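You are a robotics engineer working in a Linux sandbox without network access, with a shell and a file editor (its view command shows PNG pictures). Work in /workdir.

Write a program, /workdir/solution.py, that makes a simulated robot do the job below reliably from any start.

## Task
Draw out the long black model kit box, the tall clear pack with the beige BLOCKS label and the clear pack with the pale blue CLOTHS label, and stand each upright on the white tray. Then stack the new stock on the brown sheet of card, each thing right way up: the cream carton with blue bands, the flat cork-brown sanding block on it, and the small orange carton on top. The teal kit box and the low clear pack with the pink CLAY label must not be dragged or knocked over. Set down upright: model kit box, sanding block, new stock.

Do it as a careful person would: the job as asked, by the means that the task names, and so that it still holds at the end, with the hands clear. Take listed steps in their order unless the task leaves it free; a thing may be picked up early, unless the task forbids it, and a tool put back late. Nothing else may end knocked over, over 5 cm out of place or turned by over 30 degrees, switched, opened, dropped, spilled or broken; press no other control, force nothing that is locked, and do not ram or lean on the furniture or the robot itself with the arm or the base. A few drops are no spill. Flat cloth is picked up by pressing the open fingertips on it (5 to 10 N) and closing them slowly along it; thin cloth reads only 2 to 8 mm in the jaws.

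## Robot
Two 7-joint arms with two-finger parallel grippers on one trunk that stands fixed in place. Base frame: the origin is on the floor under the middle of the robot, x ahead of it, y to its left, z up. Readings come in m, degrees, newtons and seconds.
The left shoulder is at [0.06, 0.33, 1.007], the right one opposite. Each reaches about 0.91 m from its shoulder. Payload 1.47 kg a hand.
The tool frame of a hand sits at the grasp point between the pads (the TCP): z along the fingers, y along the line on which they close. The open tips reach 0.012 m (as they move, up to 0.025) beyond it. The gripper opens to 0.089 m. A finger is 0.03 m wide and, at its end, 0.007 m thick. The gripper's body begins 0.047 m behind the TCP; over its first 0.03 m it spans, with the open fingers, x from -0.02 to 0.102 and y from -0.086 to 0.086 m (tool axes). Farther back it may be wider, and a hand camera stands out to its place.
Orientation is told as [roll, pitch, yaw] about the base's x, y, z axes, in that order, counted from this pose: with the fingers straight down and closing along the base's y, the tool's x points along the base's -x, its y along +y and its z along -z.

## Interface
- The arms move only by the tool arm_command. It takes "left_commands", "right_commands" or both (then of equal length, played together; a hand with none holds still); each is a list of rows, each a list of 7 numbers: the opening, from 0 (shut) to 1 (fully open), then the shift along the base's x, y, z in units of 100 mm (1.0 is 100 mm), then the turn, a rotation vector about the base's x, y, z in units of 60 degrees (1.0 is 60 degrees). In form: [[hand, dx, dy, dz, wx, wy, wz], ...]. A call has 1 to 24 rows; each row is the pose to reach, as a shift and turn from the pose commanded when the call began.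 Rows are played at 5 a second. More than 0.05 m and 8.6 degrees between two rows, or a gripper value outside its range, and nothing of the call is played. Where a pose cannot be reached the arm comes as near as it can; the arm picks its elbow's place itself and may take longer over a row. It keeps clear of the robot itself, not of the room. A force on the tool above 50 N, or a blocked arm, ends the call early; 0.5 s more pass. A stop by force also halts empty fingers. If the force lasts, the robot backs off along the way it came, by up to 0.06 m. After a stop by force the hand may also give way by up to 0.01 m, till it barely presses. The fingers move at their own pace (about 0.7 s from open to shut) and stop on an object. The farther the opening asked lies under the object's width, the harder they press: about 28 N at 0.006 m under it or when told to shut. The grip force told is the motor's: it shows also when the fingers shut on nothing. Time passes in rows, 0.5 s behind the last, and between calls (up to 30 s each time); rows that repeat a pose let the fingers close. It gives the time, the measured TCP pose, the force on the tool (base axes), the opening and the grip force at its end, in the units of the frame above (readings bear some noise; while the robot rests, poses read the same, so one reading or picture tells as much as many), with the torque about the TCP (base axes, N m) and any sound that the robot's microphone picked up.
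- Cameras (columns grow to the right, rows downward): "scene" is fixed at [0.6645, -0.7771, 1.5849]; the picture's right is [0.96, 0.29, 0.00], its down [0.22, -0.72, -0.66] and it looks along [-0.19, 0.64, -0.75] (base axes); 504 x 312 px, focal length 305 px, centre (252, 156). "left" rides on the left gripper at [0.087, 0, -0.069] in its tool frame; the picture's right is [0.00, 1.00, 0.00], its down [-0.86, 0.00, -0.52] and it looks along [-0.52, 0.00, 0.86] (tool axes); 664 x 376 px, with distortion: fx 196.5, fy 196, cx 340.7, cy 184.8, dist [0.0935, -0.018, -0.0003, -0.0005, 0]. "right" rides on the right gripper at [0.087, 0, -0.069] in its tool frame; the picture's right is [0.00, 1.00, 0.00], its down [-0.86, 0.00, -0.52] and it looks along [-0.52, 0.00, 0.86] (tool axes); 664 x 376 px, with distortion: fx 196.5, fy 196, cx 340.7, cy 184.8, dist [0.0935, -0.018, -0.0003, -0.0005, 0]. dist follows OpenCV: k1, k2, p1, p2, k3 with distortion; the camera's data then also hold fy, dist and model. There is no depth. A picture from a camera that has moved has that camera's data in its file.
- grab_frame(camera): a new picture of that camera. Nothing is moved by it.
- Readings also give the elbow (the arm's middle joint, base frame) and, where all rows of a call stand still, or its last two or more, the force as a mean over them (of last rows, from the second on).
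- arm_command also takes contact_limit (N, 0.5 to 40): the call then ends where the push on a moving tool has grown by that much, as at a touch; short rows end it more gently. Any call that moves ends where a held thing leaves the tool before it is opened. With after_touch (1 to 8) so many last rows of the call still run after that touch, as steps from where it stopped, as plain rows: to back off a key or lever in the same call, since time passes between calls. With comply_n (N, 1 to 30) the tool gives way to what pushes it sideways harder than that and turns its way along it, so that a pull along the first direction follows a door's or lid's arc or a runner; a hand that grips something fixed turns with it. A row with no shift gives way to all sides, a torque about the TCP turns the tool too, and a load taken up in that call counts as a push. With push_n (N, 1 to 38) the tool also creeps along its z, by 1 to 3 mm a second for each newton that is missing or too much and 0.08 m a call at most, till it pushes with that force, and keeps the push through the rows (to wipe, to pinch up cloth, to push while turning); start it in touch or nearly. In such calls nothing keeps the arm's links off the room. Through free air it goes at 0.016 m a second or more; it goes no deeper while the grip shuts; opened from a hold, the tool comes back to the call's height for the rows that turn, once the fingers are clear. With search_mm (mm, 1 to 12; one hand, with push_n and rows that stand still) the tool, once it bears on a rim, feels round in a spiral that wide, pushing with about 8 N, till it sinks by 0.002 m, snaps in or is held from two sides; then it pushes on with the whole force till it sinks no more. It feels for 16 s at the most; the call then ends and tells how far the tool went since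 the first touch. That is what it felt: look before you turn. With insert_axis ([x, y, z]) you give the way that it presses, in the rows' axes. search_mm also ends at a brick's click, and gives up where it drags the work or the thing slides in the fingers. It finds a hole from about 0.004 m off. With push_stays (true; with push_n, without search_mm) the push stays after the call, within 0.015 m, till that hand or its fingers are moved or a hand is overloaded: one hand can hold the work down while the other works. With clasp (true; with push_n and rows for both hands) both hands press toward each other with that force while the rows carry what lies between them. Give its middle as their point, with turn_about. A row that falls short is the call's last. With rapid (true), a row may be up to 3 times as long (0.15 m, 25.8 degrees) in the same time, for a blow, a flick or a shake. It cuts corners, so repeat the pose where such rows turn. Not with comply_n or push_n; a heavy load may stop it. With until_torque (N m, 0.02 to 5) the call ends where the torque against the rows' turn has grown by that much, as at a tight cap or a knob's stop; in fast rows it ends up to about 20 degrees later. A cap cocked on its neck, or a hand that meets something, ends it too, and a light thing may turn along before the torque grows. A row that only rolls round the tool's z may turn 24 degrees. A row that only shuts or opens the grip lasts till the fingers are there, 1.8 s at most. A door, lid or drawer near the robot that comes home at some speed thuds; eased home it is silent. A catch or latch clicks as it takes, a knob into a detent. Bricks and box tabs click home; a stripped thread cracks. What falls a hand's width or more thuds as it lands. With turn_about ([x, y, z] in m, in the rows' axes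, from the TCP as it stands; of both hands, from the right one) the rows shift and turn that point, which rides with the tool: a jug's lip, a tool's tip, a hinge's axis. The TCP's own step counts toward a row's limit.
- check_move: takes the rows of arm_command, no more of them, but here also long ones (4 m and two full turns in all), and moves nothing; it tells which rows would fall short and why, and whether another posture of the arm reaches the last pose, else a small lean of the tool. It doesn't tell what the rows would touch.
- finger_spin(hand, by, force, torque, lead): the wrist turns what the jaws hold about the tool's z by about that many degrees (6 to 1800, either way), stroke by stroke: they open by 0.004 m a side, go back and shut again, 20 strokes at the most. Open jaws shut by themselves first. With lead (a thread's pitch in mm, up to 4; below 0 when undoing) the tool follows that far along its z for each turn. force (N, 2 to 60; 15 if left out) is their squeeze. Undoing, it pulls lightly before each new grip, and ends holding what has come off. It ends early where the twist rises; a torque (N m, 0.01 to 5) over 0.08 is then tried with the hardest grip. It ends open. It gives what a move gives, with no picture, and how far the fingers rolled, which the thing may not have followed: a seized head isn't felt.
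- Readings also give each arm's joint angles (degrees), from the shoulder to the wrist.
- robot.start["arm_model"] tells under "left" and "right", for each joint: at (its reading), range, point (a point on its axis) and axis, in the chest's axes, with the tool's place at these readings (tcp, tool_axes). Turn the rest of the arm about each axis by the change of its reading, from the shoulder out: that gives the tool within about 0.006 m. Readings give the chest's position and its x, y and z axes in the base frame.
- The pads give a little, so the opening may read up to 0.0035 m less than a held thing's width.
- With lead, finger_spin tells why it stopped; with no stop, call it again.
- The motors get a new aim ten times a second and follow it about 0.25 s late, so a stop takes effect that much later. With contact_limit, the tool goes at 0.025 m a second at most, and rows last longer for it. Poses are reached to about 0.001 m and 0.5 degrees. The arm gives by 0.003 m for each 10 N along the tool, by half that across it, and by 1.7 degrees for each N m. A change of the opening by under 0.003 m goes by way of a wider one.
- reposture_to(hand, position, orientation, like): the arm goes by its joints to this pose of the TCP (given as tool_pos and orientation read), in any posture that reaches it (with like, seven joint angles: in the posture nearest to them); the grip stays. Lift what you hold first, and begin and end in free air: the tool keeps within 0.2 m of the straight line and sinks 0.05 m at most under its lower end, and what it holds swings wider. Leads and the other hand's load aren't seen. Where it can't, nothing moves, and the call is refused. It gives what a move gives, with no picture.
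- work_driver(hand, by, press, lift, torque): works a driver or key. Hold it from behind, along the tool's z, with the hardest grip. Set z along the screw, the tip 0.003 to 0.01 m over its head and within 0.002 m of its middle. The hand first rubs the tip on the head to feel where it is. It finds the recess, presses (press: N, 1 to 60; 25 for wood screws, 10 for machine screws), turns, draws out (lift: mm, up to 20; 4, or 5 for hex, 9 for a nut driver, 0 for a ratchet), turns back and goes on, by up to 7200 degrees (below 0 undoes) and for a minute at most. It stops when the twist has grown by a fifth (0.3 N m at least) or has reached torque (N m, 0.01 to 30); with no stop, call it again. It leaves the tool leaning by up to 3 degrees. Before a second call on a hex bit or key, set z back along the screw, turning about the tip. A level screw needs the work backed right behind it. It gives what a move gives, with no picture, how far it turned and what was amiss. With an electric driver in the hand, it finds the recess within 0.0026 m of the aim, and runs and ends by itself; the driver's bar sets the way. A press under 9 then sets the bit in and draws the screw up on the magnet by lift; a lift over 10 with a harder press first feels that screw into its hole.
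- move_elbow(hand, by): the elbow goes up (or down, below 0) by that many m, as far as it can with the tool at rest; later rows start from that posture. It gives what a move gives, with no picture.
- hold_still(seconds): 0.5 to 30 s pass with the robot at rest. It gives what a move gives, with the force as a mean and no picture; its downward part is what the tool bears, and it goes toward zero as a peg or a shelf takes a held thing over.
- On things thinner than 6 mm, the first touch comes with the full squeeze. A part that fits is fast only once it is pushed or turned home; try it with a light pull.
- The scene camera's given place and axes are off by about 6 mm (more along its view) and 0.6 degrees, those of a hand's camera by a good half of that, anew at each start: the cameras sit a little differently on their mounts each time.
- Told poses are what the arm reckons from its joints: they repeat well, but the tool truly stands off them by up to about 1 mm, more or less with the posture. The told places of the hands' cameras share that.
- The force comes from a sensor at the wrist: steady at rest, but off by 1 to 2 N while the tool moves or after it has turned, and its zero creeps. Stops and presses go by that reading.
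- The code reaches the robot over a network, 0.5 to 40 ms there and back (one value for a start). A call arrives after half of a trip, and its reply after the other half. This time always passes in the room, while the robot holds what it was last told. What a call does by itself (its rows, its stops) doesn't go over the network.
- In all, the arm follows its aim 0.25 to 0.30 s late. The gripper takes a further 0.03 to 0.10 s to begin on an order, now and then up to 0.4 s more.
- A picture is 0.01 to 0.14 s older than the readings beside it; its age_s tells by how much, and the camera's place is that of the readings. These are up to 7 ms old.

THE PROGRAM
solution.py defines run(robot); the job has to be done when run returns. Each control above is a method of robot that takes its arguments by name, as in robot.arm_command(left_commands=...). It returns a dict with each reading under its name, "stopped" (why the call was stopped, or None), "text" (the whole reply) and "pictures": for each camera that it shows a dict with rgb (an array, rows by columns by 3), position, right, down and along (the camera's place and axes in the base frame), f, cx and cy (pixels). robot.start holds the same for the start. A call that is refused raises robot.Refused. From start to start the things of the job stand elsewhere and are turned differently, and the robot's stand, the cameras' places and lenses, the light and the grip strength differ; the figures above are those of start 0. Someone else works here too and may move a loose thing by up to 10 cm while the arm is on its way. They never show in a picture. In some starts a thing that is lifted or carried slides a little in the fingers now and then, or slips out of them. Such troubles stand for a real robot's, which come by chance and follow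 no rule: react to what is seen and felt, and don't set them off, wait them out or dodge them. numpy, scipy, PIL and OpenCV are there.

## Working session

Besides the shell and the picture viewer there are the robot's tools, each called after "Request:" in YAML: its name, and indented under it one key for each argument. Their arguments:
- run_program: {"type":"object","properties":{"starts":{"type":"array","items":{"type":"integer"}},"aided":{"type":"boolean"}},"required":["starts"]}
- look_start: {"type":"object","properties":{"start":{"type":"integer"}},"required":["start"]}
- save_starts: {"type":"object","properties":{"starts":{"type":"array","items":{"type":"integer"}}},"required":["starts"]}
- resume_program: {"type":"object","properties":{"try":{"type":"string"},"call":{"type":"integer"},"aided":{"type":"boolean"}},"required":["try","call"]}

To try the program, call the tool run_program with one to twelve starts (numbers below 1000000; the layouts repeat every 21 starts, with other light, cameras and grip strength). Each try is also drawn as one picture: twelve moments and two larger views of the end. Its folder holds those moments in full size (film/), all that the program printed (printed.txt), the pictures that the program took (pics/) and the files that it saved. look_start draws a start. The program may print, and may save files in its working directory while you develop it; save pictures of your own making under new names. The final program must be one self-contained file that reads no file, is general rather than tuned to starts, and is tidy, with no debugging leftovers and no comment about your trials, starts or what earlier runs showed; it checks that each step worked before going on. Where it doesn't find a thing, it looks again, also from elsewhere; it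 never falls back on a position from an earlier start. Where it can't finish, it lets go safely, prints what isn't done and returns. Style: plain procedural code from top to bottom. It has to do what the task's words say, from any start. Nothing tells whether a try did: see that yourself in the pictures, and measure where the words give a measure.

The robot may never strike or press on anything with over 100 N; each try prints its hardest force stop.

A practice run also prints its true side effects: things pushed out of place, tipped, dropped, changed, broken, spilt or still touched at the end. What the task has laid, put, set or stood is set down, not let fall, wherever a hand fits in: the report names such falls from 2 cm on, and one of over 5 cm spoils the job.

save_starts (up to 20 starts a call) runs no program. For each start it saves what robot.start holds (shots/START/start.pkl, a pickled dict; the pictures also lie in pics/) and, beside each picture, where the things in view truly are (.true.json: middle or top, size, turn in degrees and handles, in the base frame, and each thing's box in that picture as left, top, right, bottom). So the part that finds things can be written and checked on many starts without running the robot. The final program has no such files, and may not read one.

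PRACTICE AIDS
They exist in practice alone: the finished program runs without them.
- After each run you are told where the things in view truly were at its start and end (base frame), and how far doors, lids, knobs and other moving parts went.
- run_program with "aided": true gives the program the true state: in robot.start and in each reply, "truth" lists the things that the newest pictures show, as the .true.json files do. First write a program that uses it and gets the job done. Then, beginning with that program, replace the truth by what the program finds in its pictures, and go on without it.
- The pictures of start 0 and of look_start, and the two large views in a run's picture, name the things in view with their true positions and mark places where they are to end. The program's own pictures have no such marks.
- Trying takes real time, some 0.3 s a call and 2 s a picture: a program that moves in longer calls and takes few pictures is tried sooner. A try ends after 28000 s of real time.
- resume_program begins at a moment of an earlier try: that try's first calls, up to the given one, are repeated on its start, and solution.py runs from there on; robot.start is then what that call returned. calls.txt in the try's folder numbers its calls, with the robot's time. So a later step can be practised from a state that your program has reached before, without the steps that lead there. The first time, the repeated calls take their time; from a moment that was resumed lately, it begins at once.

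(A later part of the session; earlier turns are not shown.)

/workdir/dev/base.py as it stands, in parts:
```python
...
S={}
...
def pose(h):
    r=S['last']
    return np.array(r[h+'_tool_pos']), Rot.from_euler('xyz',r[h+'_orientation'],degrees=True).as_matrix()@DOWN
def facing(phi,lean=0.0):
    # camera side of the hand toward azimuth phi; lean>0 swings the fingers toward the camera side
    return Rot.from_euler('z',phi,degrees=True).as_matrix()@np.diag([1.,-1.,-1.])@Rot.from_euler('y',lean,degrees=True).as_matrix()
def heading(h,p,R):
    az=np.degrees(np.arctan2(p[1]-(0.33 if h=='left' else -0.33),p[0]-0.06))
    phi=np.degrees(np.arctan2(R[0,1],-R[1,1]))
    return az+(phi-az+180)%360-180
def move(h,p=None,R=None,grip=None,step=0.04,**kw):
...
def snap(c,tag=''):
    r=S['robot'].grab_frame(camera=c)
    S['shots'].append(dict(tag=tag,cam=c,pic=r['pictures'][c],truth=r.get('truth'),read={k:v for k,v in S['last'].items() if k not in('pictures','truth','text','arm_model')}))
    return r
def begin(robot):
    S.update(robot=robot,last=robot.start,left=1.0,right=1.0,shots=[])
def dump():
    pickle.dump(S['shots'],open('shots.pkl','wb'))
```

View /workdir/v/a.png

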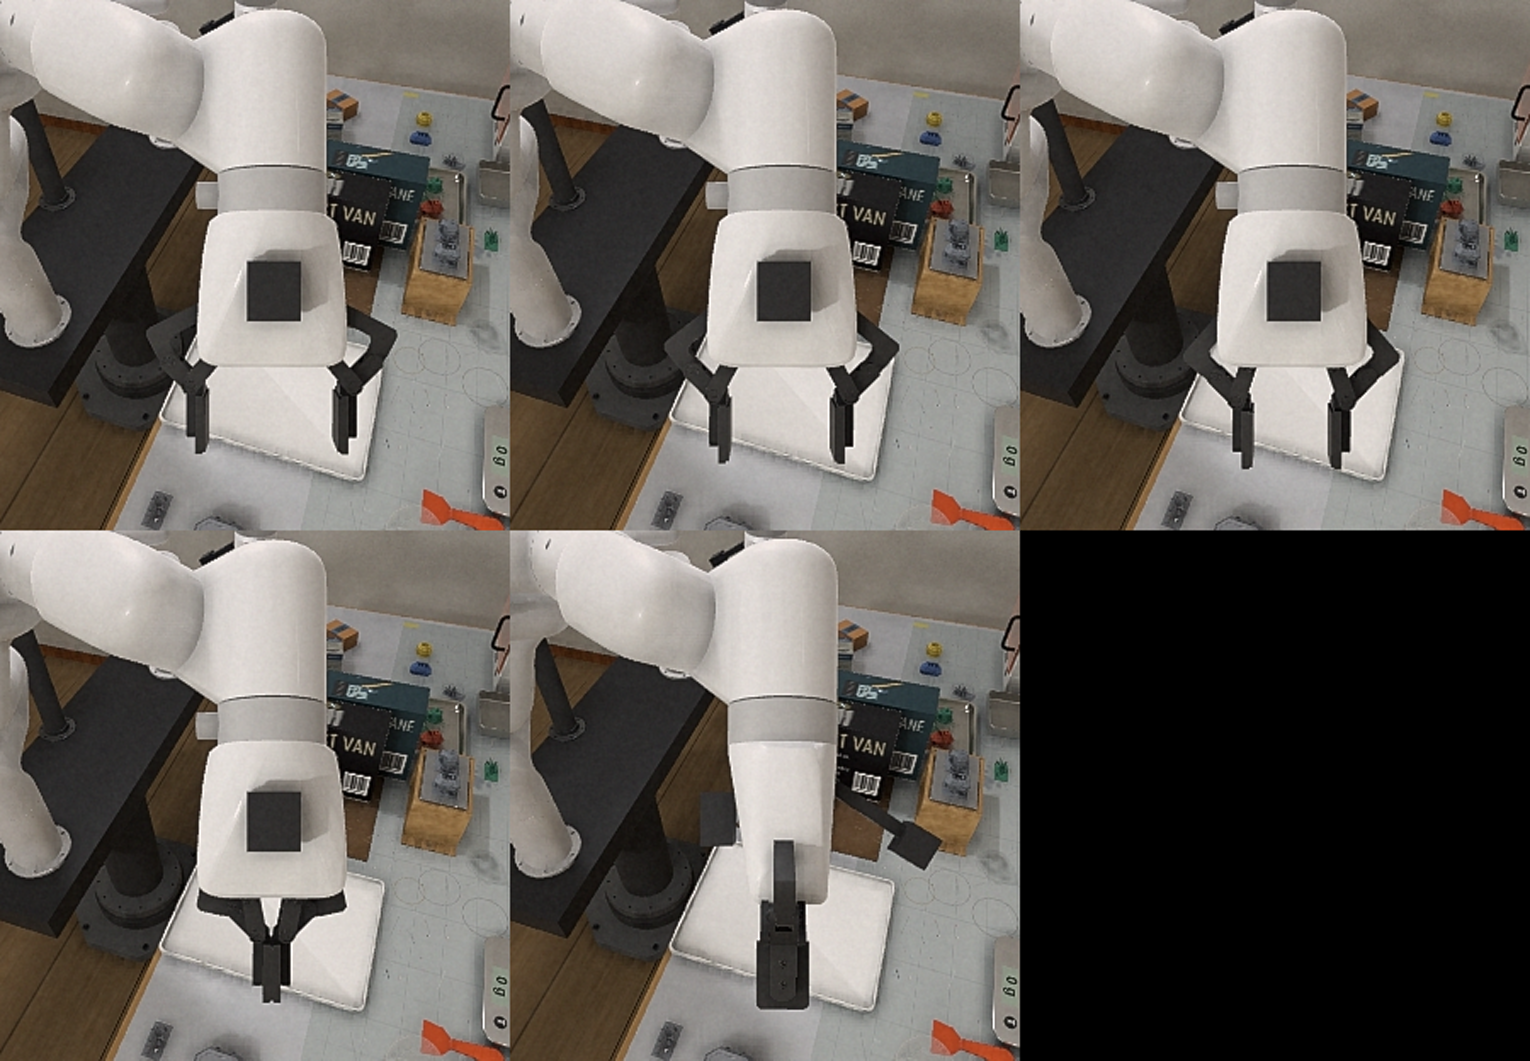

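View /workdir/v/b.png

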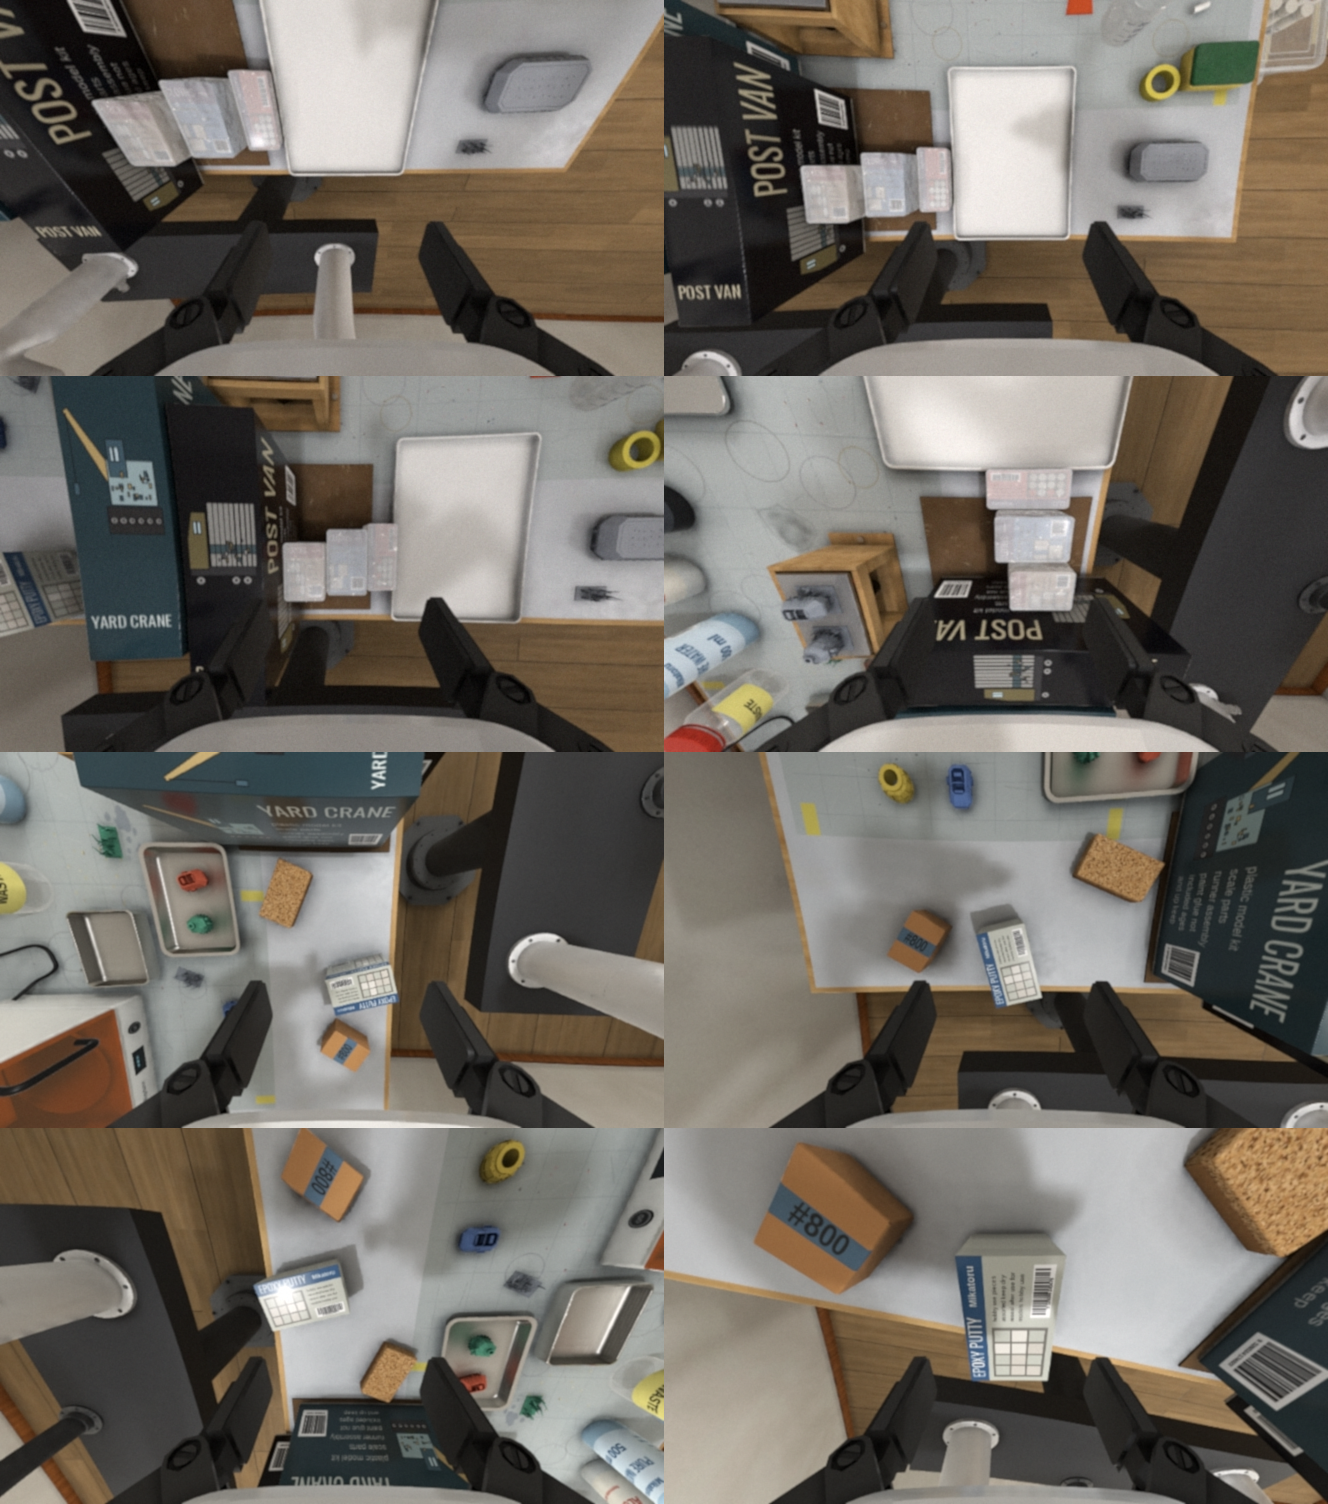

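```bash
cd /workdir; cat > dev/aided.py <<'E'
NAMES={'drying tray':'tray','sanding block pack':'blocks','cloth pack':'cloths','putty box':'carton','cardboard sheet':'card','sanding block':'cork','sanding sponge pack':'orange','clay pack':'clay'}
SIZE=dict(black=(.3,.076,.176),teal=(.3,.084,.181),blocks=(.08,.055,.11),cloths=(.1,.06,.08),clay=(.115,.05,.04),carton=(.115,.07,.076),cork=(.11,.062,.03),orange=(.085,.057,.045),tray=(.33,.235,.013),card=(.275,.31,.004))
W={}
def absorb(r,why):
    for t in r.get('truth') or []:
        n=NAMES.get(t['name'])
        if t['name']=='model kit box': n='black' if 'size' not in t or abs(min(t['size'])-0.076)<0.003 else 'teal'
        if not n: continue
        if 'size' not in t: print('odd',t); continue
        yaw=t['yaw']+(90 if n in('black','teal','blocks','cloths','orange') else 0)
        new=dict(p=np.array(t['centre']),yaw=yaw,tilt=t['tilt'])
        if n in W and (np.linalg.norm(W[n]['p']-new['p'])>0.0015 or abs(W[n]['yaw']-yaw)>1.5 or abs(W[n]['tilt']-new['tilt'])>1.5):
            print('   T',why,n,t['centre'],yaw,t['tilt'])
        W[n]=new
def note(r):
    S['last']=r; absorb(r,'mv')
    extra={k:v for k,v in r.items() if not k.startswith(('left','right','chest')) and k not in('text','t','truth','pictures','stopped')}
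    if extra: print('   extra',extra)
    return r
def see(c,tag):
    absorb(snap(c,tag),'pic')
def tell(h,w):
    r=S['last']; print(w,r['t'],r[h+'_tool_pos'],r[h+'_orientation'],'F',r[h+'_ft_force'],r[h+'_ft_torque'],'gap',r[h+'_finger_gap'],r[h+'_finger_force'])
def reach(gap): return np.interp(gap,[0,.03,.053,.071,.089],[.025,.025,.022,.018,.012])
def hand_points(gap):
    k=np.interp(gap,[0,.053,.071,.089],[.052,.076,.082,.087]); kz=np.interp(gap,[0,.053,.071,.089],[-.035,-.05,-.06,-.072]); t=reach(gap); g=gap/2
    P=[]
    for s in(-1,1):
        for x in(-.016,0,.016):
            for y,z in((g,t),(g+.007,t),(g+.015,t-.01),(g+.015,t-.025),(g+.018,t-.042)): P.append((x,s*y,z))
        for x in(-.008,.008):
            for u in(.33,.66,1): P.append((x,s*(g+.018+u*(k-g-.018)),t-.042+u*(kz+.008-t+.042)))
            P.append((x,s*k,kz-.005))
        for x in(-.024,.03):
            for y in(.02,.052):
                for z in(-.047,-.1,-.15): P.append((x,s*y,z))
        for x,z in((-.058,-.079),(-.058,-.118),(.075,-.075),(.1,-.062),(.112,-.085)): P.append((x,s*.018,z))
    for a in np.arange(8)*np.pi/4:
        for z in(-.15,-.2,-.25): P.append((.045*np.cos(a),.045*np.sin(a),z))
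    return np.array(P)
def dist(P,n):
    q=(P-W[n]['p'])@Rot.from_euler('z',W[n]['yaw'],degrees=True).as_matrix()
    d=np.abs(q)-np.array(SIZE[n])/2
    return (np.linalg.norm(np.maximum(d,0),axis=1)+np.minimum(d.max(1),0)).min()
def plan(h,n):
    L,w,H=SIZE[n]; o=W[n]; best=None
    gap=min(.089,w+.018)
    deep=min(H-.007,.052)
    for flip in(0,180):
        for roll in (0,-6,6,-12,12):
            R=facing(o['yaw']+flip)@Rot.from_euler('x',roll,degrees=True).as_matrix()
            az=np.degrees(np.arctan2(o['p'][1]-(0.33 if h=='left' else -0.33),o['p'][0]-0.06))
            off=abs(heading(h,o['p'],R)-az)
            if off>140: continue
            for depth in np.linspace(deep,.02,8):
                for dx in(0,-.012,.012):
                    p=o['p']+[0,0,H/2-depth+reach(w)]+dx*R[:,0]
                    c=min(dist(p+hand_points(g)@R.T,m) for g in(gap,w) for m in W if m not in(n,'card'))
                    sc=min(c,.004)*30+min(c,.012)*1+depth-abs(dx)*.5-abs(roll)*.002-off*1e-5
                    if best is None or sc>best[0]: best=(sc,p,R,gap,c,depth,roll,dx)
    print('plan',n,best[1].round(3),best[3:])
    return best[1:4]
def shut(h):
    r=move(h,grip=0.0); tell(h,'shut'); return r[h+'_finger_gap']
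def still(h,w):
    note(S['robot'].hold_still(seconds=0.6)); tell(h,w)
def travel(h,p,R,z=1.06):
    p0,_=pose(h)
    if p0[2]<z-.005: move(h,[p0[0],p0[1],z])
    move(h,[p[0],p[1],max(z,p[2])],R)
    if p[2]<z: move(h,p,R)
def view(h,target,phi,tag,z=1.06,lean=15):
    R=facing(phi,lean); travel(h,[target[0]-.05*np.cos(np.radians(phi)),target[1]-.05*np.sin(np.radians(phi)),z],R); see(h,tag)
def place(h,n,xy,zs,phi,over):
    p,R=pose(h); H=SIZE[n][2]
    hang=p[2]-(W[n]['p'][2]-H/2); off=R.T@(W[n]['p']-p)
    def lost(r): return r['stopped'] or r[h+'_finger_gap']<.03
    r=move(h,p+[0,0,.02],step=.01); still(h,'lifted'); see(h,'held '+n)
    if lost(S['last']): return False
    z=over+hang+.035
    r=move(h,[p[0],p[1],z],step=.025); tell(h,'up')
    if lost(r): return False
    R=facing(phi); q=np.array([*xy,0])-R@off
    r=move(h,[q[0],q[1],z],R,step=.025); tell(h,'over')
    if lost(r): return False
    see(h,'over '+n)
    r=move(h,[q[0],q[1],zs+hang+.03],R,step=.025); tell(h,'near'); see(h,'near '+n)
    if lost(r): return False
    r=move(h,[q[0],q[1],zs+hang-.008],R,step=.003,contact_limit=4); tell(h,'down')
    see(h,'down '+n)
    move(h,grip=min(1,(SIZE[n][1]+.018)/.089)); tell(h,'open')
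    move(h,[q[0],q[1],zs+H+.05],step=.02); see(h,'placed '+n)
    return True
def pick(h,n):
    for k in range(3):
        p,R,gap=plan(h,n); old=W[n]['p'].copy()
        S[h]=gap/.089
        travel(h,[p[0],p[1],1.06],R); see(h,'above '+n)
        if np.linalg.norm(old-W[n]['p'])>.003: continue
        move(h,[p[0],p[1],old[2]+SIZE[n][2]/2+.05]); see(h,'pre '+n)
        if np.linalg.norm(old-W[n]['p'])>.003: continue
        move(h,p,step=.005,contact_limit=6); tell(h,'at'); see(h,'at '+n)
        if np.linalg.norm(old-W[n]['p'])>.005: continue
        return shut(h)>.03
def run(robot):
    begin(robot); absorb(robot.start,'')
    t0=time.time()
    try: job()
    finally: dump(); print('real',time.time()-t0)
def job():
    travel('left',[.45,.38,1.15],facing(-90,15),1.1); see('left','survey')
    travel('left',[.5,.25,1.12],facing(0,20)); see('left','survey')
    travel('left',[.5,.48,1.12],facing(0,20)); see('left','survey')
    travel('left',[.55,.38,1.12],facing(90,5)); see('left','survey')
    h='right'
    travel(h,[.5,-.25,1.15],facing(90,15),1.1); see(h,'survey')
    travel(h,[.5,-.02,1.18],facing(0,20)); see(h,'survey')
    travel(h,[.5,-.3,1.12],facing(0,20)); see(h,'survey')
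    travel(h,[.55,-.15,1.12],facing(-90,5)); see(h,'survey')
    b=W['black']['p']; gx=W['teal']['p'][0]-.15-.023
    travel(h,[gx,b[1],1.03],facing(0)); see(h,'pre black')
    move(h,[gx,b[1],.945],step=.005,contact_limit=6); tell(h,'at'); shut(h)
    move(h,[gx,b[1],.96],step=.003); still(h,'lift'); see(h,'test')
    move(h,[gx,b[1],.948],step=.003)
    move(h,[gx-.095,b[1],.948],step=.01); tell(h,'drawn')
    move(h,[gx-.095,b[1],.94],step=.002,contact_limit=4); tell(h,'drawn')
    move(h,grip=1.0); move(h,[gx-.095,b[1],1.03]); see(h,'drawn')
    b=W['black']['p']
    move(h,[gx,b[1],1.03]); see(h,'pre black')
    move(h,[gx,b[1],.945],step=.005,contact_limit=6); tell(h,'at'); shut(h)
    t=W['tray']['p']
    if not place(h,'black',t[:2]+[0,-.062],.803,0,.914):
        print('LOST black'); still(h,'lost'); S[h]=1.; view(h,pose(h)[0],0,'lost',1.15); return
    for n,dx in(('blocks',.07),('cloths',-.06)):
        for k in range(3):
            view(h,W[n]['p'],0,'find '+n)
            if W[n]['tilt']>20: print('TIPPED',n); break
            t=W['tray']['p']
            if pick(h,n) and place(h,n,t[:2]+[dx,.068],.803,0,.89 if n=='blocks' else .914): break
            print('LOST',n); still(h,'lost'); S[h]=1.; view(h,pose(h)[0],0,'lost')
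    view(h,W['tray']['p'],0,'check',1.12)
    travel(h,[.35,-.5,1.15],facing(0))
    h='left'; zs=.804
    for n,on in(('carton','card'),('cork','carton'),('orange','cork')):
        for k in range(3):
            view(h,W[n]['p'],0,'find '+n)
            if W[n]['tilt']>20: print('TIPPED',n); return
            xy=W[on]['p'][:2]+([-.02,-.045] if on=='card' else 0)
            if pick(h,n) and place(h,n,xy,zs,0,.985): break
            print('LOST',n); still(h,'lost'); S[h]=1.; view(h,pose(h)[0],0,'lost')
        zs+=SIZE[n][2]
    view(h,W['carton']['p'],0,'check',1.1); view(h,W['carton']['p']+[-.12,0,0],-90,'check',1.1)
E
cat dev/base.py dev/aided.py > solution.py
```

```text
(no output)
```

Request:
run_program:
  starts: [0]
  aided: true

```text
start 0: the program ran to its end; ended at 208 s after 171 calls; force stops 0; side effects: none; picture: runs/004_start0/film.png
truly, at the start (base frame, m): model kit box middle [0.52, -0.028, 0.892], turned -90.0 degrees; drying tray middle [0.56, -0.361, 0.806], turned 0.0 degrees; sanding block pack middle [0.505, -0.096, 0.859], turned -90.0 degrees; cloth pack middle [0.515, -0.156, 0.844], turned -90.0 degrees; putty box middle [0.465, 0.347, 0.838], turned 14.0 degrees; cardboard sheet middle [0.55, -0.05, 0.802], turned 0.0 degrees; sanding block middle [0.605, 0.182, 0.815], turned 67.0 degrees; sanding sponge pack middle [0.493, 0.492, 0.822], turned -123.0 degrees; model kit box middle [0.58, 0.055, 0.894], turned -90.0 degrees; clay pack middle [0.52, -0.215, 0.823], turned 0.0 degrees
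truly, at the end (base frame, m): model kit box middle [0.558, -0.422, 0.892], turned -90.0 degrees; drying tray middle [0.56, -0.361, 0.806], turned 0.0 degrees; sanding block pack middle [0.63, -0.293, 0.859], turned -90.0 degrees; cloth pack middle [0.5, -0.293, 0.844], turned -90.0 degrees; putty box middle [0.53, -0.095, 0.842], turned 0.0 degrees; cardboard sheet middle [0.55, -0.05, 0.802], turned 0.0 degrees; sanding block middle [0.531, -0.095, 0.895], turned 0.0 degrees; sanding sponge pack middle [0.531, -0.095, 0.932], turned -90.0 degrees; model kit box middle [0.58, 0.055, 0.894], turned -90.0 degrees; clay pack middle [0.52, -0.215, 0.823], turned 0.0 degrees; support raft middle [0.45, -0.6, 0.812], turned -90.0 degrees; printed hull middle [0.55, -0.65, 0.815], turned -90.0 degrees; turret print middle [0.79, -0.018, 0.921], turned -90.0 degrees; cockpit print middle [0.79, -0.08, 0.918], turned -90.0 degrees; loaded build plate middle [0.79, -0.05, 0.856], turned -90.0 degrees
truly, parts that move: curing chamber door turns from 0 (shut) to 115 (open) degrees: 0 at the start, 0 to 0 on the way, 0 at the end; kitchen scale tare button slides from 0 (shut) to 2 (open) mm: -0 at the start, -0 to -0 on the way, -0 at the end
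] gap 0.0619 27.5
   T mv cork [0.531, -0.094, 1.031] 0.0 0
over 165.6 [0.5299, -0.0945, 1.0478] [0.2, 0.1, -179.8] F [0.1, 0.1, -0.3] [-0.02, 0.01, -0.01] gap 0.0619 28.2
   T mv cork [0.53, -0.095, 0.92] 0.0 0
near 167.4 [0.5291, -0.0954, 0.9368] [0.0, -0.1, 179.8] F [0.2, 0.0, -0.3] [-0.01, 0.03, 0.0] gap 0.0619 28.0
   T mv cork [0.531, -0.095, 0.895] 0.0 0
   extra {'stopped in row 12 (left hand)': "the force on the tool changed by as much as was asked; the commanded pose now lies on the row's line, as far along as the tool got"}
stopped stopped in row 12 (left hand): the force on the tool changed by as much as was asked; the commanded pose now lies on the row's line, as far along as the tool got
down 170.3 [0.5303, -0.0955, 0.912] [0.0, 0.1, 179.8] F [0.1, -0.2, 0.9] [0.0, -0.05, 0.01] gap 0.0619 27.8
open 171.2 [0.5302, -0.0954, 0.9115] [0.0, 0.1, 179.8] F [-0.2, 0.1, 0.0] [-0.01, -0.02, 0.01] gap 0.0799 0.1
plan orange [0.493 0.492 0.828] (0.075, np.float64(0.31890435785529936), np.float64(0.038), 0, 0)
at 184.5 [0.4932, 0.4918, 0.8274] [0.0, -0.1, 147.1] F [0.0, 0.1, -0.1] [-0.01, 0.0, 0.01] gap 0.0748 0.0
shut 186.2 [0.4932, 0.4917, 0.8278] [0.0, -0.1, 147.1] F [-0.1, 0.0, 0.1] [-0.01, 0.01, 0.0] gap 0.0547 26.3
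   T mv orange [0.493, 0.492, 0.842] -33.0 0
lifted 188.5 [0.4931, 0.4913, 0.8474] [0.0, -0.1, 147.1] F [-0.2, 0.2, -0.6] [-0.04, -0.02, -0.01] gap 0.0547 26.7
   T mv orange [0.493, 0.492, 1.043] -33.0 0
up 190.9 [0.4925, 0.4917, 1.0485] [0.0, -0.1, 147.1] F [0.0, 0.1, -0.8] [-0.01, 0.0, 0.0] gap 0.0547 26.4
   T mv orange [0.532, -0.095, 1.038] 0.0 0
over 196.2 [0.5322, -0.0953, 1.049] [-0.1, 0.2, 179.7] F [0.0, 0.0, 0.4] [-0.02, -0.01, 0.0] gap 0.0547 26.2
   T mv orange [0.531, -0.095, 0.957] 0.0 0
near 197.8 [0.5309, -0.0947, 0.9676] [0.2, 0.0, -179.8] F [-0.1, 0.1, -0.2] [-0.02, -0.01, -0.01] gap 0.0547 26.8
   T mv orange [0.531, -0.094, 0.932] 0.0 0
   extra {'stopped in row 10 (left hand)': "the force on the tool changed by as much as was asked; the commanded pose now lies on the row's line, as far along as the tool got"}
stopped stopped in row 10 (left hand): the force on the tool changed by as much as was asked; the commanded pose now lies on the row's line, as far along as the tool got
down 200.4 [0.5313, -0.0945, 0.9431] [0.1, -0.1, -179.8] F [0.0, 0.2, 0.6] [-0.02, 0.01, 0.01] gap 0.0547 26.6
open 201.6 [0.5314, -0.0954, 0.9432] [0.1, -0.1, -179.8] F [-0.1, 0.1, 0.0] [-0.02, -0.01, 0.0] gap 0.0745 0.1
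real 381.7335596084595
```

```bash
cd /workdir; cat $(ls -d runs/*|tail -1)/printed.txt | cut -c1-200 | head -120
```

```text
at 33.9 [0.4069, -0.0279, 0.945] [-0.3, 0.0, 180.0] F [0.2, -0.1, 0.1] [0.01, 0.04, 0.01] gap 0.0887 0.1
shut 35.4 [0.4067, -0.028, 0.9452] [-0.2, 0.0, -179.9] F [-0.4, -1.1, 0.8] [0.06, -0.17, -0.06] gap 0.0751 27.5
   T mv black [0.52, -0.028, 0.906] 0.0 0
lift 38.1 [0.407, -0.0283, 0.9596] [-0.3, 0.0, 179.9] F [0.0, -0.2, -3.5] [0.03, 0.38, -0.01] gap 0.0751 26.7
   T mv black [0.52, -0.028, 0.895] 0.0 0
   T mv black [0.425, -0.027, 0.895] 0.0 0
drawn 42.1 [0.3118, -0.0277, 0.9481] [-0.3, 0.1, 180.0] F [-0.2, 0.1, -3.3] [-0.01, 0.36, 0.01] gap 0.0751 27.8
   T mv black [0.426, -0.027, 0.892] 0.0 0
   extra {'stopped in row 4 (right hand)': "the force on the tool changed by as much as was asked; the commanded pose now lies on the row's line, as far along as the tool got"}
stopped stopped in row 4 (right hand): the force on the tool changed by as much as was asked; the commanded pose now lies on the row's line, as far along as the tool got
drawn 43.5 [0.3126, -0.0273, 0.9449] [-0.3, 0.2, 180.0] F [0.4, -0.1, -2.9] [0.0, 0.31, 0.02] gap 0.0751 27.3
at 51.0 [0.4065, -0.0272, 0.944] [-0.2, 0.2, 180.0] F [0.0, 0.1, 0.5] [-0.02, 0.0, 0.0] gap 0.0887 0.1
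shut 52.5 [0.4064, -0.0272, 0.9451] [-0.3, 0.2, 180.0] F [0.2, 0.0, 0.5] [0.02, 0.03, 0.0] gap 0.0751 28.1
   T mv black [0.424, -0.027, 0.894] 0.0 0
lifted 55.3 [0.406, -0.0272, 0.9632] [-0.4, 0.1, 180.0] F [-0.1, 0.0, -3.1] [-0.01, 0.04, 0.01] gap 0.0751 28.1
   T mv black [0.424, -0.027, 1.022] 0.0 0
up 57.1 [0.4062, -0.0269, 1.091] [-0.4, 0.0, 180.0] F [-0.4, -0.1, -3.3] [0.02, -0.01, 0.01] gap 0.0751 27.9
   T mv black [0.559, -0.424, 1.017] 0.0 1
over 61.0 [0.5412, -0.4235, 1.0905] [0.4, 0.1, -180.0] F [0.3, 0.0, -3.1] [0.0, 0.09, 0.01] gap 0.0751 28.6
   T mv black [0.558, -0.423, 0.901] 0.0 2
near 62.6 [0.5405, -0.4225, 0.9743] [-0.1, -0.2, -180.0] F [0.2, -0.2, -2.9] [0.02, 0.04, 0.0] gap 0.0751 28.6
   T mv black [0.559, -0.423, 0.894] 0.0 1
   extra {'stopped in row 5 (right hand)': "the force on the tool changed by as much as was asked; the commanded pose now lies on the row's line, as far along as the tool got"}
stopped stopped in row 5 (right hand): the force on the tool changed by as much as was asked; the commanded pose now lies on the row's line, as far along as the tool got
down 64.1 [0.5404, -0.4228, 0.9673] [-0.1, 0.2, -180.0] F [-0.1, -0.2, -3.1] [0.02, 0.07, 0.0] gap 0.0751 28.1
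   T mv black [0.558, -0.422, 0.892] 0.0 0
open 65.1 [0.5404, -0.4227, 0.9677] [-0.1, 0.1, -180.0] F [-0.1, 0.0, 0.1] [-0.01, -0.01, 0.0] gap 0.0887 0.1
plan blocks [ 0.505 -0.096  0.911] (0.073, np.float64(0.005428571428571484), np.float64(0.024571428571428567), 0, 0)
at 75.0 [0.5054, -0.0969, 0.9106] [0.1, 0.2, -179.9] F [0.0, 0.0, -0.1] [0.01, 0.0, 0.0] gap 0.0728 0.1
shut 76.7 [0.505, -0.0961, 0.9106] [0.1, 0.2, -180.0] F [0.1, -0.2, -0.1] [0.03, 0.01, 0.0] gap 0.0547 27.9
   T mv blocks [0.505, -0.096, 0.88] 0.0 0
lifted 79.0 [0.5049, -0.0961, 0.9308] [0.1, 0.2, -180.0] F [-0.1, -0.1, -1.2] [0.01, -0.02, 0.0] gap 0.0547 27.4
   T mv blocks [0.505, -0.097, 0.98] 0.0 0
up 80.6 [0.5047, -0.0968, 1.0318] [0.2, 0.2, -180.0] F [0.0, 0.1, -1.5] [-0.02, 0.0, 0.0] gap 0.0547 27.5
   T mv blocks [0.63, -0.292, 0.98] 0.0 0
over 83.2 [0.6306, -0.2926, 1.0312] [-0.2, 0.1, -179.8] F [-0.5, 0.0, -1.1] [0.0, -0.07, 0.01] gap 0.0547 28.2
   T mv blocks [0.63, -0.293, 0.889] 0.0 0
near 84.5 [0.6305, -0.2931, 0.9401] [-0.2, 0.2, -179.9] F [-0.2, 0.1, -1.1] [-0.01, -0.04, 0.0] gap 0.0547 27.3
   T mv blocks [0.63, -0.293, 0.859] 0.0 0
   extra {'stopped in row 12 (right hand)': "the force on the tool changed by as much as was asked; the commanded pose now lies on the row's line, as far along as the tool got"}
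stopped stopped in row 12 (right hand): the force on the tool changed by as much as was asked; the commanded pose now lies on the row's line, as far along as the tool got
down 87.4 [0.6302, -0.2936, 0.9109] [0.0, -0.2, 179.6] F [0.0, 0.2, 0.0] [-0.08, -0.06, 0.0] gap 0.0547 27.9
open 88.4 [0.6302, -0.2936, 0.911] [0.0, -0.2, 179.6] F [0.0, 0.2, -0.1] [-0.03, 0.0, 0.0] gap 0.0731 0.1
plan cloths [ 0.515 -0.156  0.871] (0.078, np.float64(0.007285714285714246), np.float64(0.03371428571428571), 0, 0)
at 98.6 [0.5155, -0.1564, 0.8704] [0.2, -0.2, 179.9] F [0.0, 0.4, 0.4] [-0.07, -0.01, 0.01] gap 0.0785 0.1
shut 100.3 [0.5154, -0.1565, 0.8705] [0.1, -0.1, 179.9] F [-0.1, -0.2, 0.1] [0.03, -0.02, 0.01] gap 0.0598 27.9
   T mv cloths [0.514, -0.157, 0.864] 0.0 0
lifted 102.6 [0.5147, -0.1569, 0.89] [0.1, -0.1, 179.9] F [0.0, 0.0, -1.1] [0.0, 0.0, 0.01] gap 0.0598 28.1
   T mv cloths [0.515, -0.157, 0.99] 0.0 0
up 104.4 [0.5157, -0.1566, 1.0166] [0.1, -0.1, 179.9] F [0.0, -0.2, -1.7] [0.01, 0.0, 0.01] gap 0.0598 27.3
   T mv cloths [0.5, -0.293, 0.988] 0.0 0
over 106.1 [0.5004, -0.293, 1.0148] [-0.2, -0.3, -179.9] F [0.0, -0.2, -0.7] [0.01, 0.0, 0.0] gap 0.0598 28.3
   T mv cloths [0.5, -0.294, 0.873] 0.0 0
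near 107.7 [0.5008, -0.2938, 0.9002] [0.1, 0.1, -179.9] F [0.1, -0.2, -0.9] [0.02, 0.01, 0.01] gap 0.0598 27.8
   T mv cloths [0.501, -0.293, 0.844] 0.0 0
   extra {'stopped in row 12 (right hand)': "the force on the tool changed by as much as was asked; the commanded pose now lies on the row's line, as far along as the tool got"}
stopped stopped in row 12 (right hand): the force on the tool changed by as much as was asked; the commanded pose now lies on the row's line, as far along as the tool got
down 110.6 [0.5011, -0.2932, 0.8706] [0.1, 0.0, -180.0] F [0.1, 0.1, -0.1] [-0.03, 0.06, -0.01] gap 0.0598 28.2
open 111.6 [0.4999, -0.2938, 0.8708] [0.1, 0.0, -180.0] F [0.1, 0.0, -0.1] [0.0, 0.02, -0.01] gap 0.0785 0.1
plan carton [0.465 0.347 0.842] (0.08800000000000001, np.float64(0.05641756286291312), np.float64(0.052), 0, 0)
at 127.7 [0.465, 0.3464, 0.842] [-0.3, -0.1, -166.2] F [0.3, 0.0, 0.3] [0.01, 0.04, 0.0] gap 0.0887 0.1
shut 129.3 [0.4649, 0.3466, 0.8423] [-0.2, -0.1, -166.1] F [-0.1, 0.1, 0.1] [0.01, -0.03, -0.02] gap 0.0683 27.5
   T mv carton [0.464, 0.346, 0.858] 14.0 0
lifted 131.6 [0.4646, 0.3462, 0.8621] [-0.2, -0.1, -166.1] F [0.0, 0.1, -1.2] [-0.02, -0.01, -0.01] gap 0.0683 27.9
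   T mv carton [0.465, 0.346, 1.058] 14.0 0
up 133.9 [0.4649, 0.3463, 1.0622] [-0.2, -0.2, -166.2] F [0.3, 0.0, -1.4] [0.01, 0.04, 0.0] gap 0.0683 27.5
   T mv carton [0.531, -0.095, 1.059] 1.0 0
over 138.1 [0.5307, -0.0952, 1.0635] [0.1, 0.2, -179.8] F [-0.1, 0.1, -1.0] [-0.02, -0.03, -0.01] gap 0.0683 27.5
   T mv carton [0.529, -0.095, 0.865] 0.0 0
near 140.3 [0.5291, -0.0954, 0.8756] [0.1, 0.2, -179.8] F [0.2, 0.0, -1.0] [0.0, 0.02, 0.0] gap 0.0683 27.8
   T mv carton [0.53, -0.095, 0.842] 0.0 0
   extra {'stopped in row 10 (left hand)': "the force on the tool changed by as much as was asked; the commanded pose now lies on the row's line, as far along as the tool got"}
stopped stopped in row 10 (left hand): the force on the tool changed by as much as was asked; the commanded pose now lies on the row's line, as far along as the tool got
down 142.9 [0.53, -0.0953, 0.8527] [0.0, -0.1, 179.9] F [-0.1, 0.1, 0.8] [0.0, 0.12, -0.03] gap 0.0683 27.6
open 143.9 [0.5299, -0.0953, 0.8527] [0.0, -0.1, 179.9] F [0.0, 0.1, 0.0] [-0.01, 0.02, 0.0] gap 0.0877 0.0
plan cork [0.605 0.182 0.827] (0.08, np.float64(0.024577558186951516), np.float64(0.023), 0, 0)
at 156.5 [0.6049, 0.1815, 0.8274] [-0.3, -0.1, -113.0] F [0.2, 0.0, 0.1] [-0.01, 0.03, 0.0] gap 0.0796 0.0
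shut 158.1 [0.6058, 0.1817, 0.8274] [-0.3, -0.1, -113.0] F [0.3, -0.1, 0.0] [0.0, 0.02, 0.01] gap 0.0619 27.9
   T mv cork [0.605, 0.182, 0.835] 67.0 0
lifted 160.3 [0.6052, 0.182, 0.8475] [-0.3, -0.1, -113.0] F [0.3, 0.1, -0.5] [-0.01, 0.04, 0.0] gap 0.0619 27.8
   T mv cork [0.606, 0.182, 1.035] 67.0 0
up 162.7 [0.6056, 0.1815, 1.0472] [-0.3, -0.1, -113.0] F [0.2, 0.0, -0.5] [-0.01, 0.04, 0.0] gap 0.0619 27.5
   T mv cork [0.531, -0.094, 1.031] 0.0 0
over 165.6 [0.5299, -0.0945, 1.0478] [0.2, 0.1, -179.8] F [0.1, 0.1, -0.3] [-0.02, 0.01, -0.01] gap 0.0619 28.2
   T mv cork [0.53, -0.095, 0.92] 0.0 0
near 167.4 [0.5291, -0.0954, 0.9368] [0.0, -0.1, 179.8] F [0.2, 0.0, -0.3] [-0.01, 0.03, 0.0] gap 0.0619 28.0
   T mv cork [0.531, -0.095, 0.895] 0.0 0
   extra {'stopped in row 12 (left hand)': "the force on the tool changed by as much as was asked; the commanded pose now lies on the row's line, as far along as the tool got"}
stopped stopped in row 12 (left hand): the force on the tool changed by as much as was asked; the commanded pose now lies on the row's line, as far along as the tool got
down 170.3 [0.5303, -0.0955, 0.912] [0.0, 0.1, 179.8] F [0.1, -0.2, 0.9] [0.0, -0.05, 0.01] gap 0.0619 27.8
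open 171.2 [0.5302, -0.0954, 0.9115] [0.0, 0.1, 179.8] F [-0.2, 0.1, 0.0] [-0.01, -0.02, 0.01] gap 0.0799 0.1
plan orange [0.493 0.492 0.828] (0.075, np.float64(0.31890435785529936), np.float64(0.038), 0, 0)
at 184.5 [0.4932, 0.4918, 0.8274] [0.0, -0.1, 147.1] F [0.0, 0.1, -0.1] [-0.01, 0.0, 0.01] gap 0.0748 0.0
shut 186.2 [0.4932, 0.4917, 0.8278] [0.0, -0.1, 147.1] F [-0.1, 0.0, 0.1] [-0.01, 0.01, 0.0] gap 0.0547 26.3
   T mv orange [0.493, 0.492, 0.842] -33.0 0
lifted 188.5 [0.4931, 0.4913, 0.8474] [0.0, -0.1, 147.1] F [-0.2, 0.2, -0.6] [-0.04, -0.02, -0.01] gap 0.0547 26.7
   T mv orange [0.493, 0.492, 1.043] -33.0 0
up 190.9 [0.4925, 0.4917, 1.0485] [0.0, -0.1, 147.1] F [0.0, 0.1, -0.8] [-0.01, 0.0, 0.0] gap 0.0547 26.4
   T mv orange [0.532, -0.095, 1.038] 0.0 0
over 196.2 [0.5322, -0.0953, 1.049] [-0.1, 0.2, 179.7] F [0.0, 0.0, 0.4] [-0.02, -0.01, 0.0] gap 0.0547 26.2
   T mv orange [0.531, -0.095, 0.957] 0.0 0
near 197.8 [0.5309, -0.0947, 0.9676] [0.2, 0.0, -179.8] F [-0.1, 0.1, -0.2] [-0.02, -0.01, -0.01] gap 0.0547 26.8
   T mv orange [0.531, -0.094, 0.932] 0.0 0
   extra {'stopped in row 10 (left hand)': "the force on the tool changed by as much as was asked; the commanded pose now lies on the row's line, as far along as the tool got"}
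stopped stopped in row 10 (left hand): the force on the tool changed by as much as was asked; the commanded pose now lies on the row's line, as far along as the tool got
down 200.4 [0.5313, -0.0945, 0.9431] [0.1, -0.1, -179.8] F [0.0, 0.2, 0.6] [-0.02, 0.01, 0.01] gap 0.0547 26.6
open 201.6 [0.5314, -0.0954, 0.9432] [0.1, -0.1, -179.8] F [-0.1, 0.1, 0.0] [-0.02, -0.01, 0.0] gap 0.0745 0.1
real 381.7335596084595
```

```bash
cd /workdir; cat > dev/quiet.py <<'E'
import builtins
_log=open('log.txt','w')
def print(*a): builtins.print(*a,file=_log,flush=True)
E
sed -i "s/not k.startswith(('left','right','chest'))/not k.startswith(('left','right','chest','stopped'))/" dev/aided.py
cat dev/quiet.py dev/base.py dev/aided.py > solution.py
```

```text
(no output)
```

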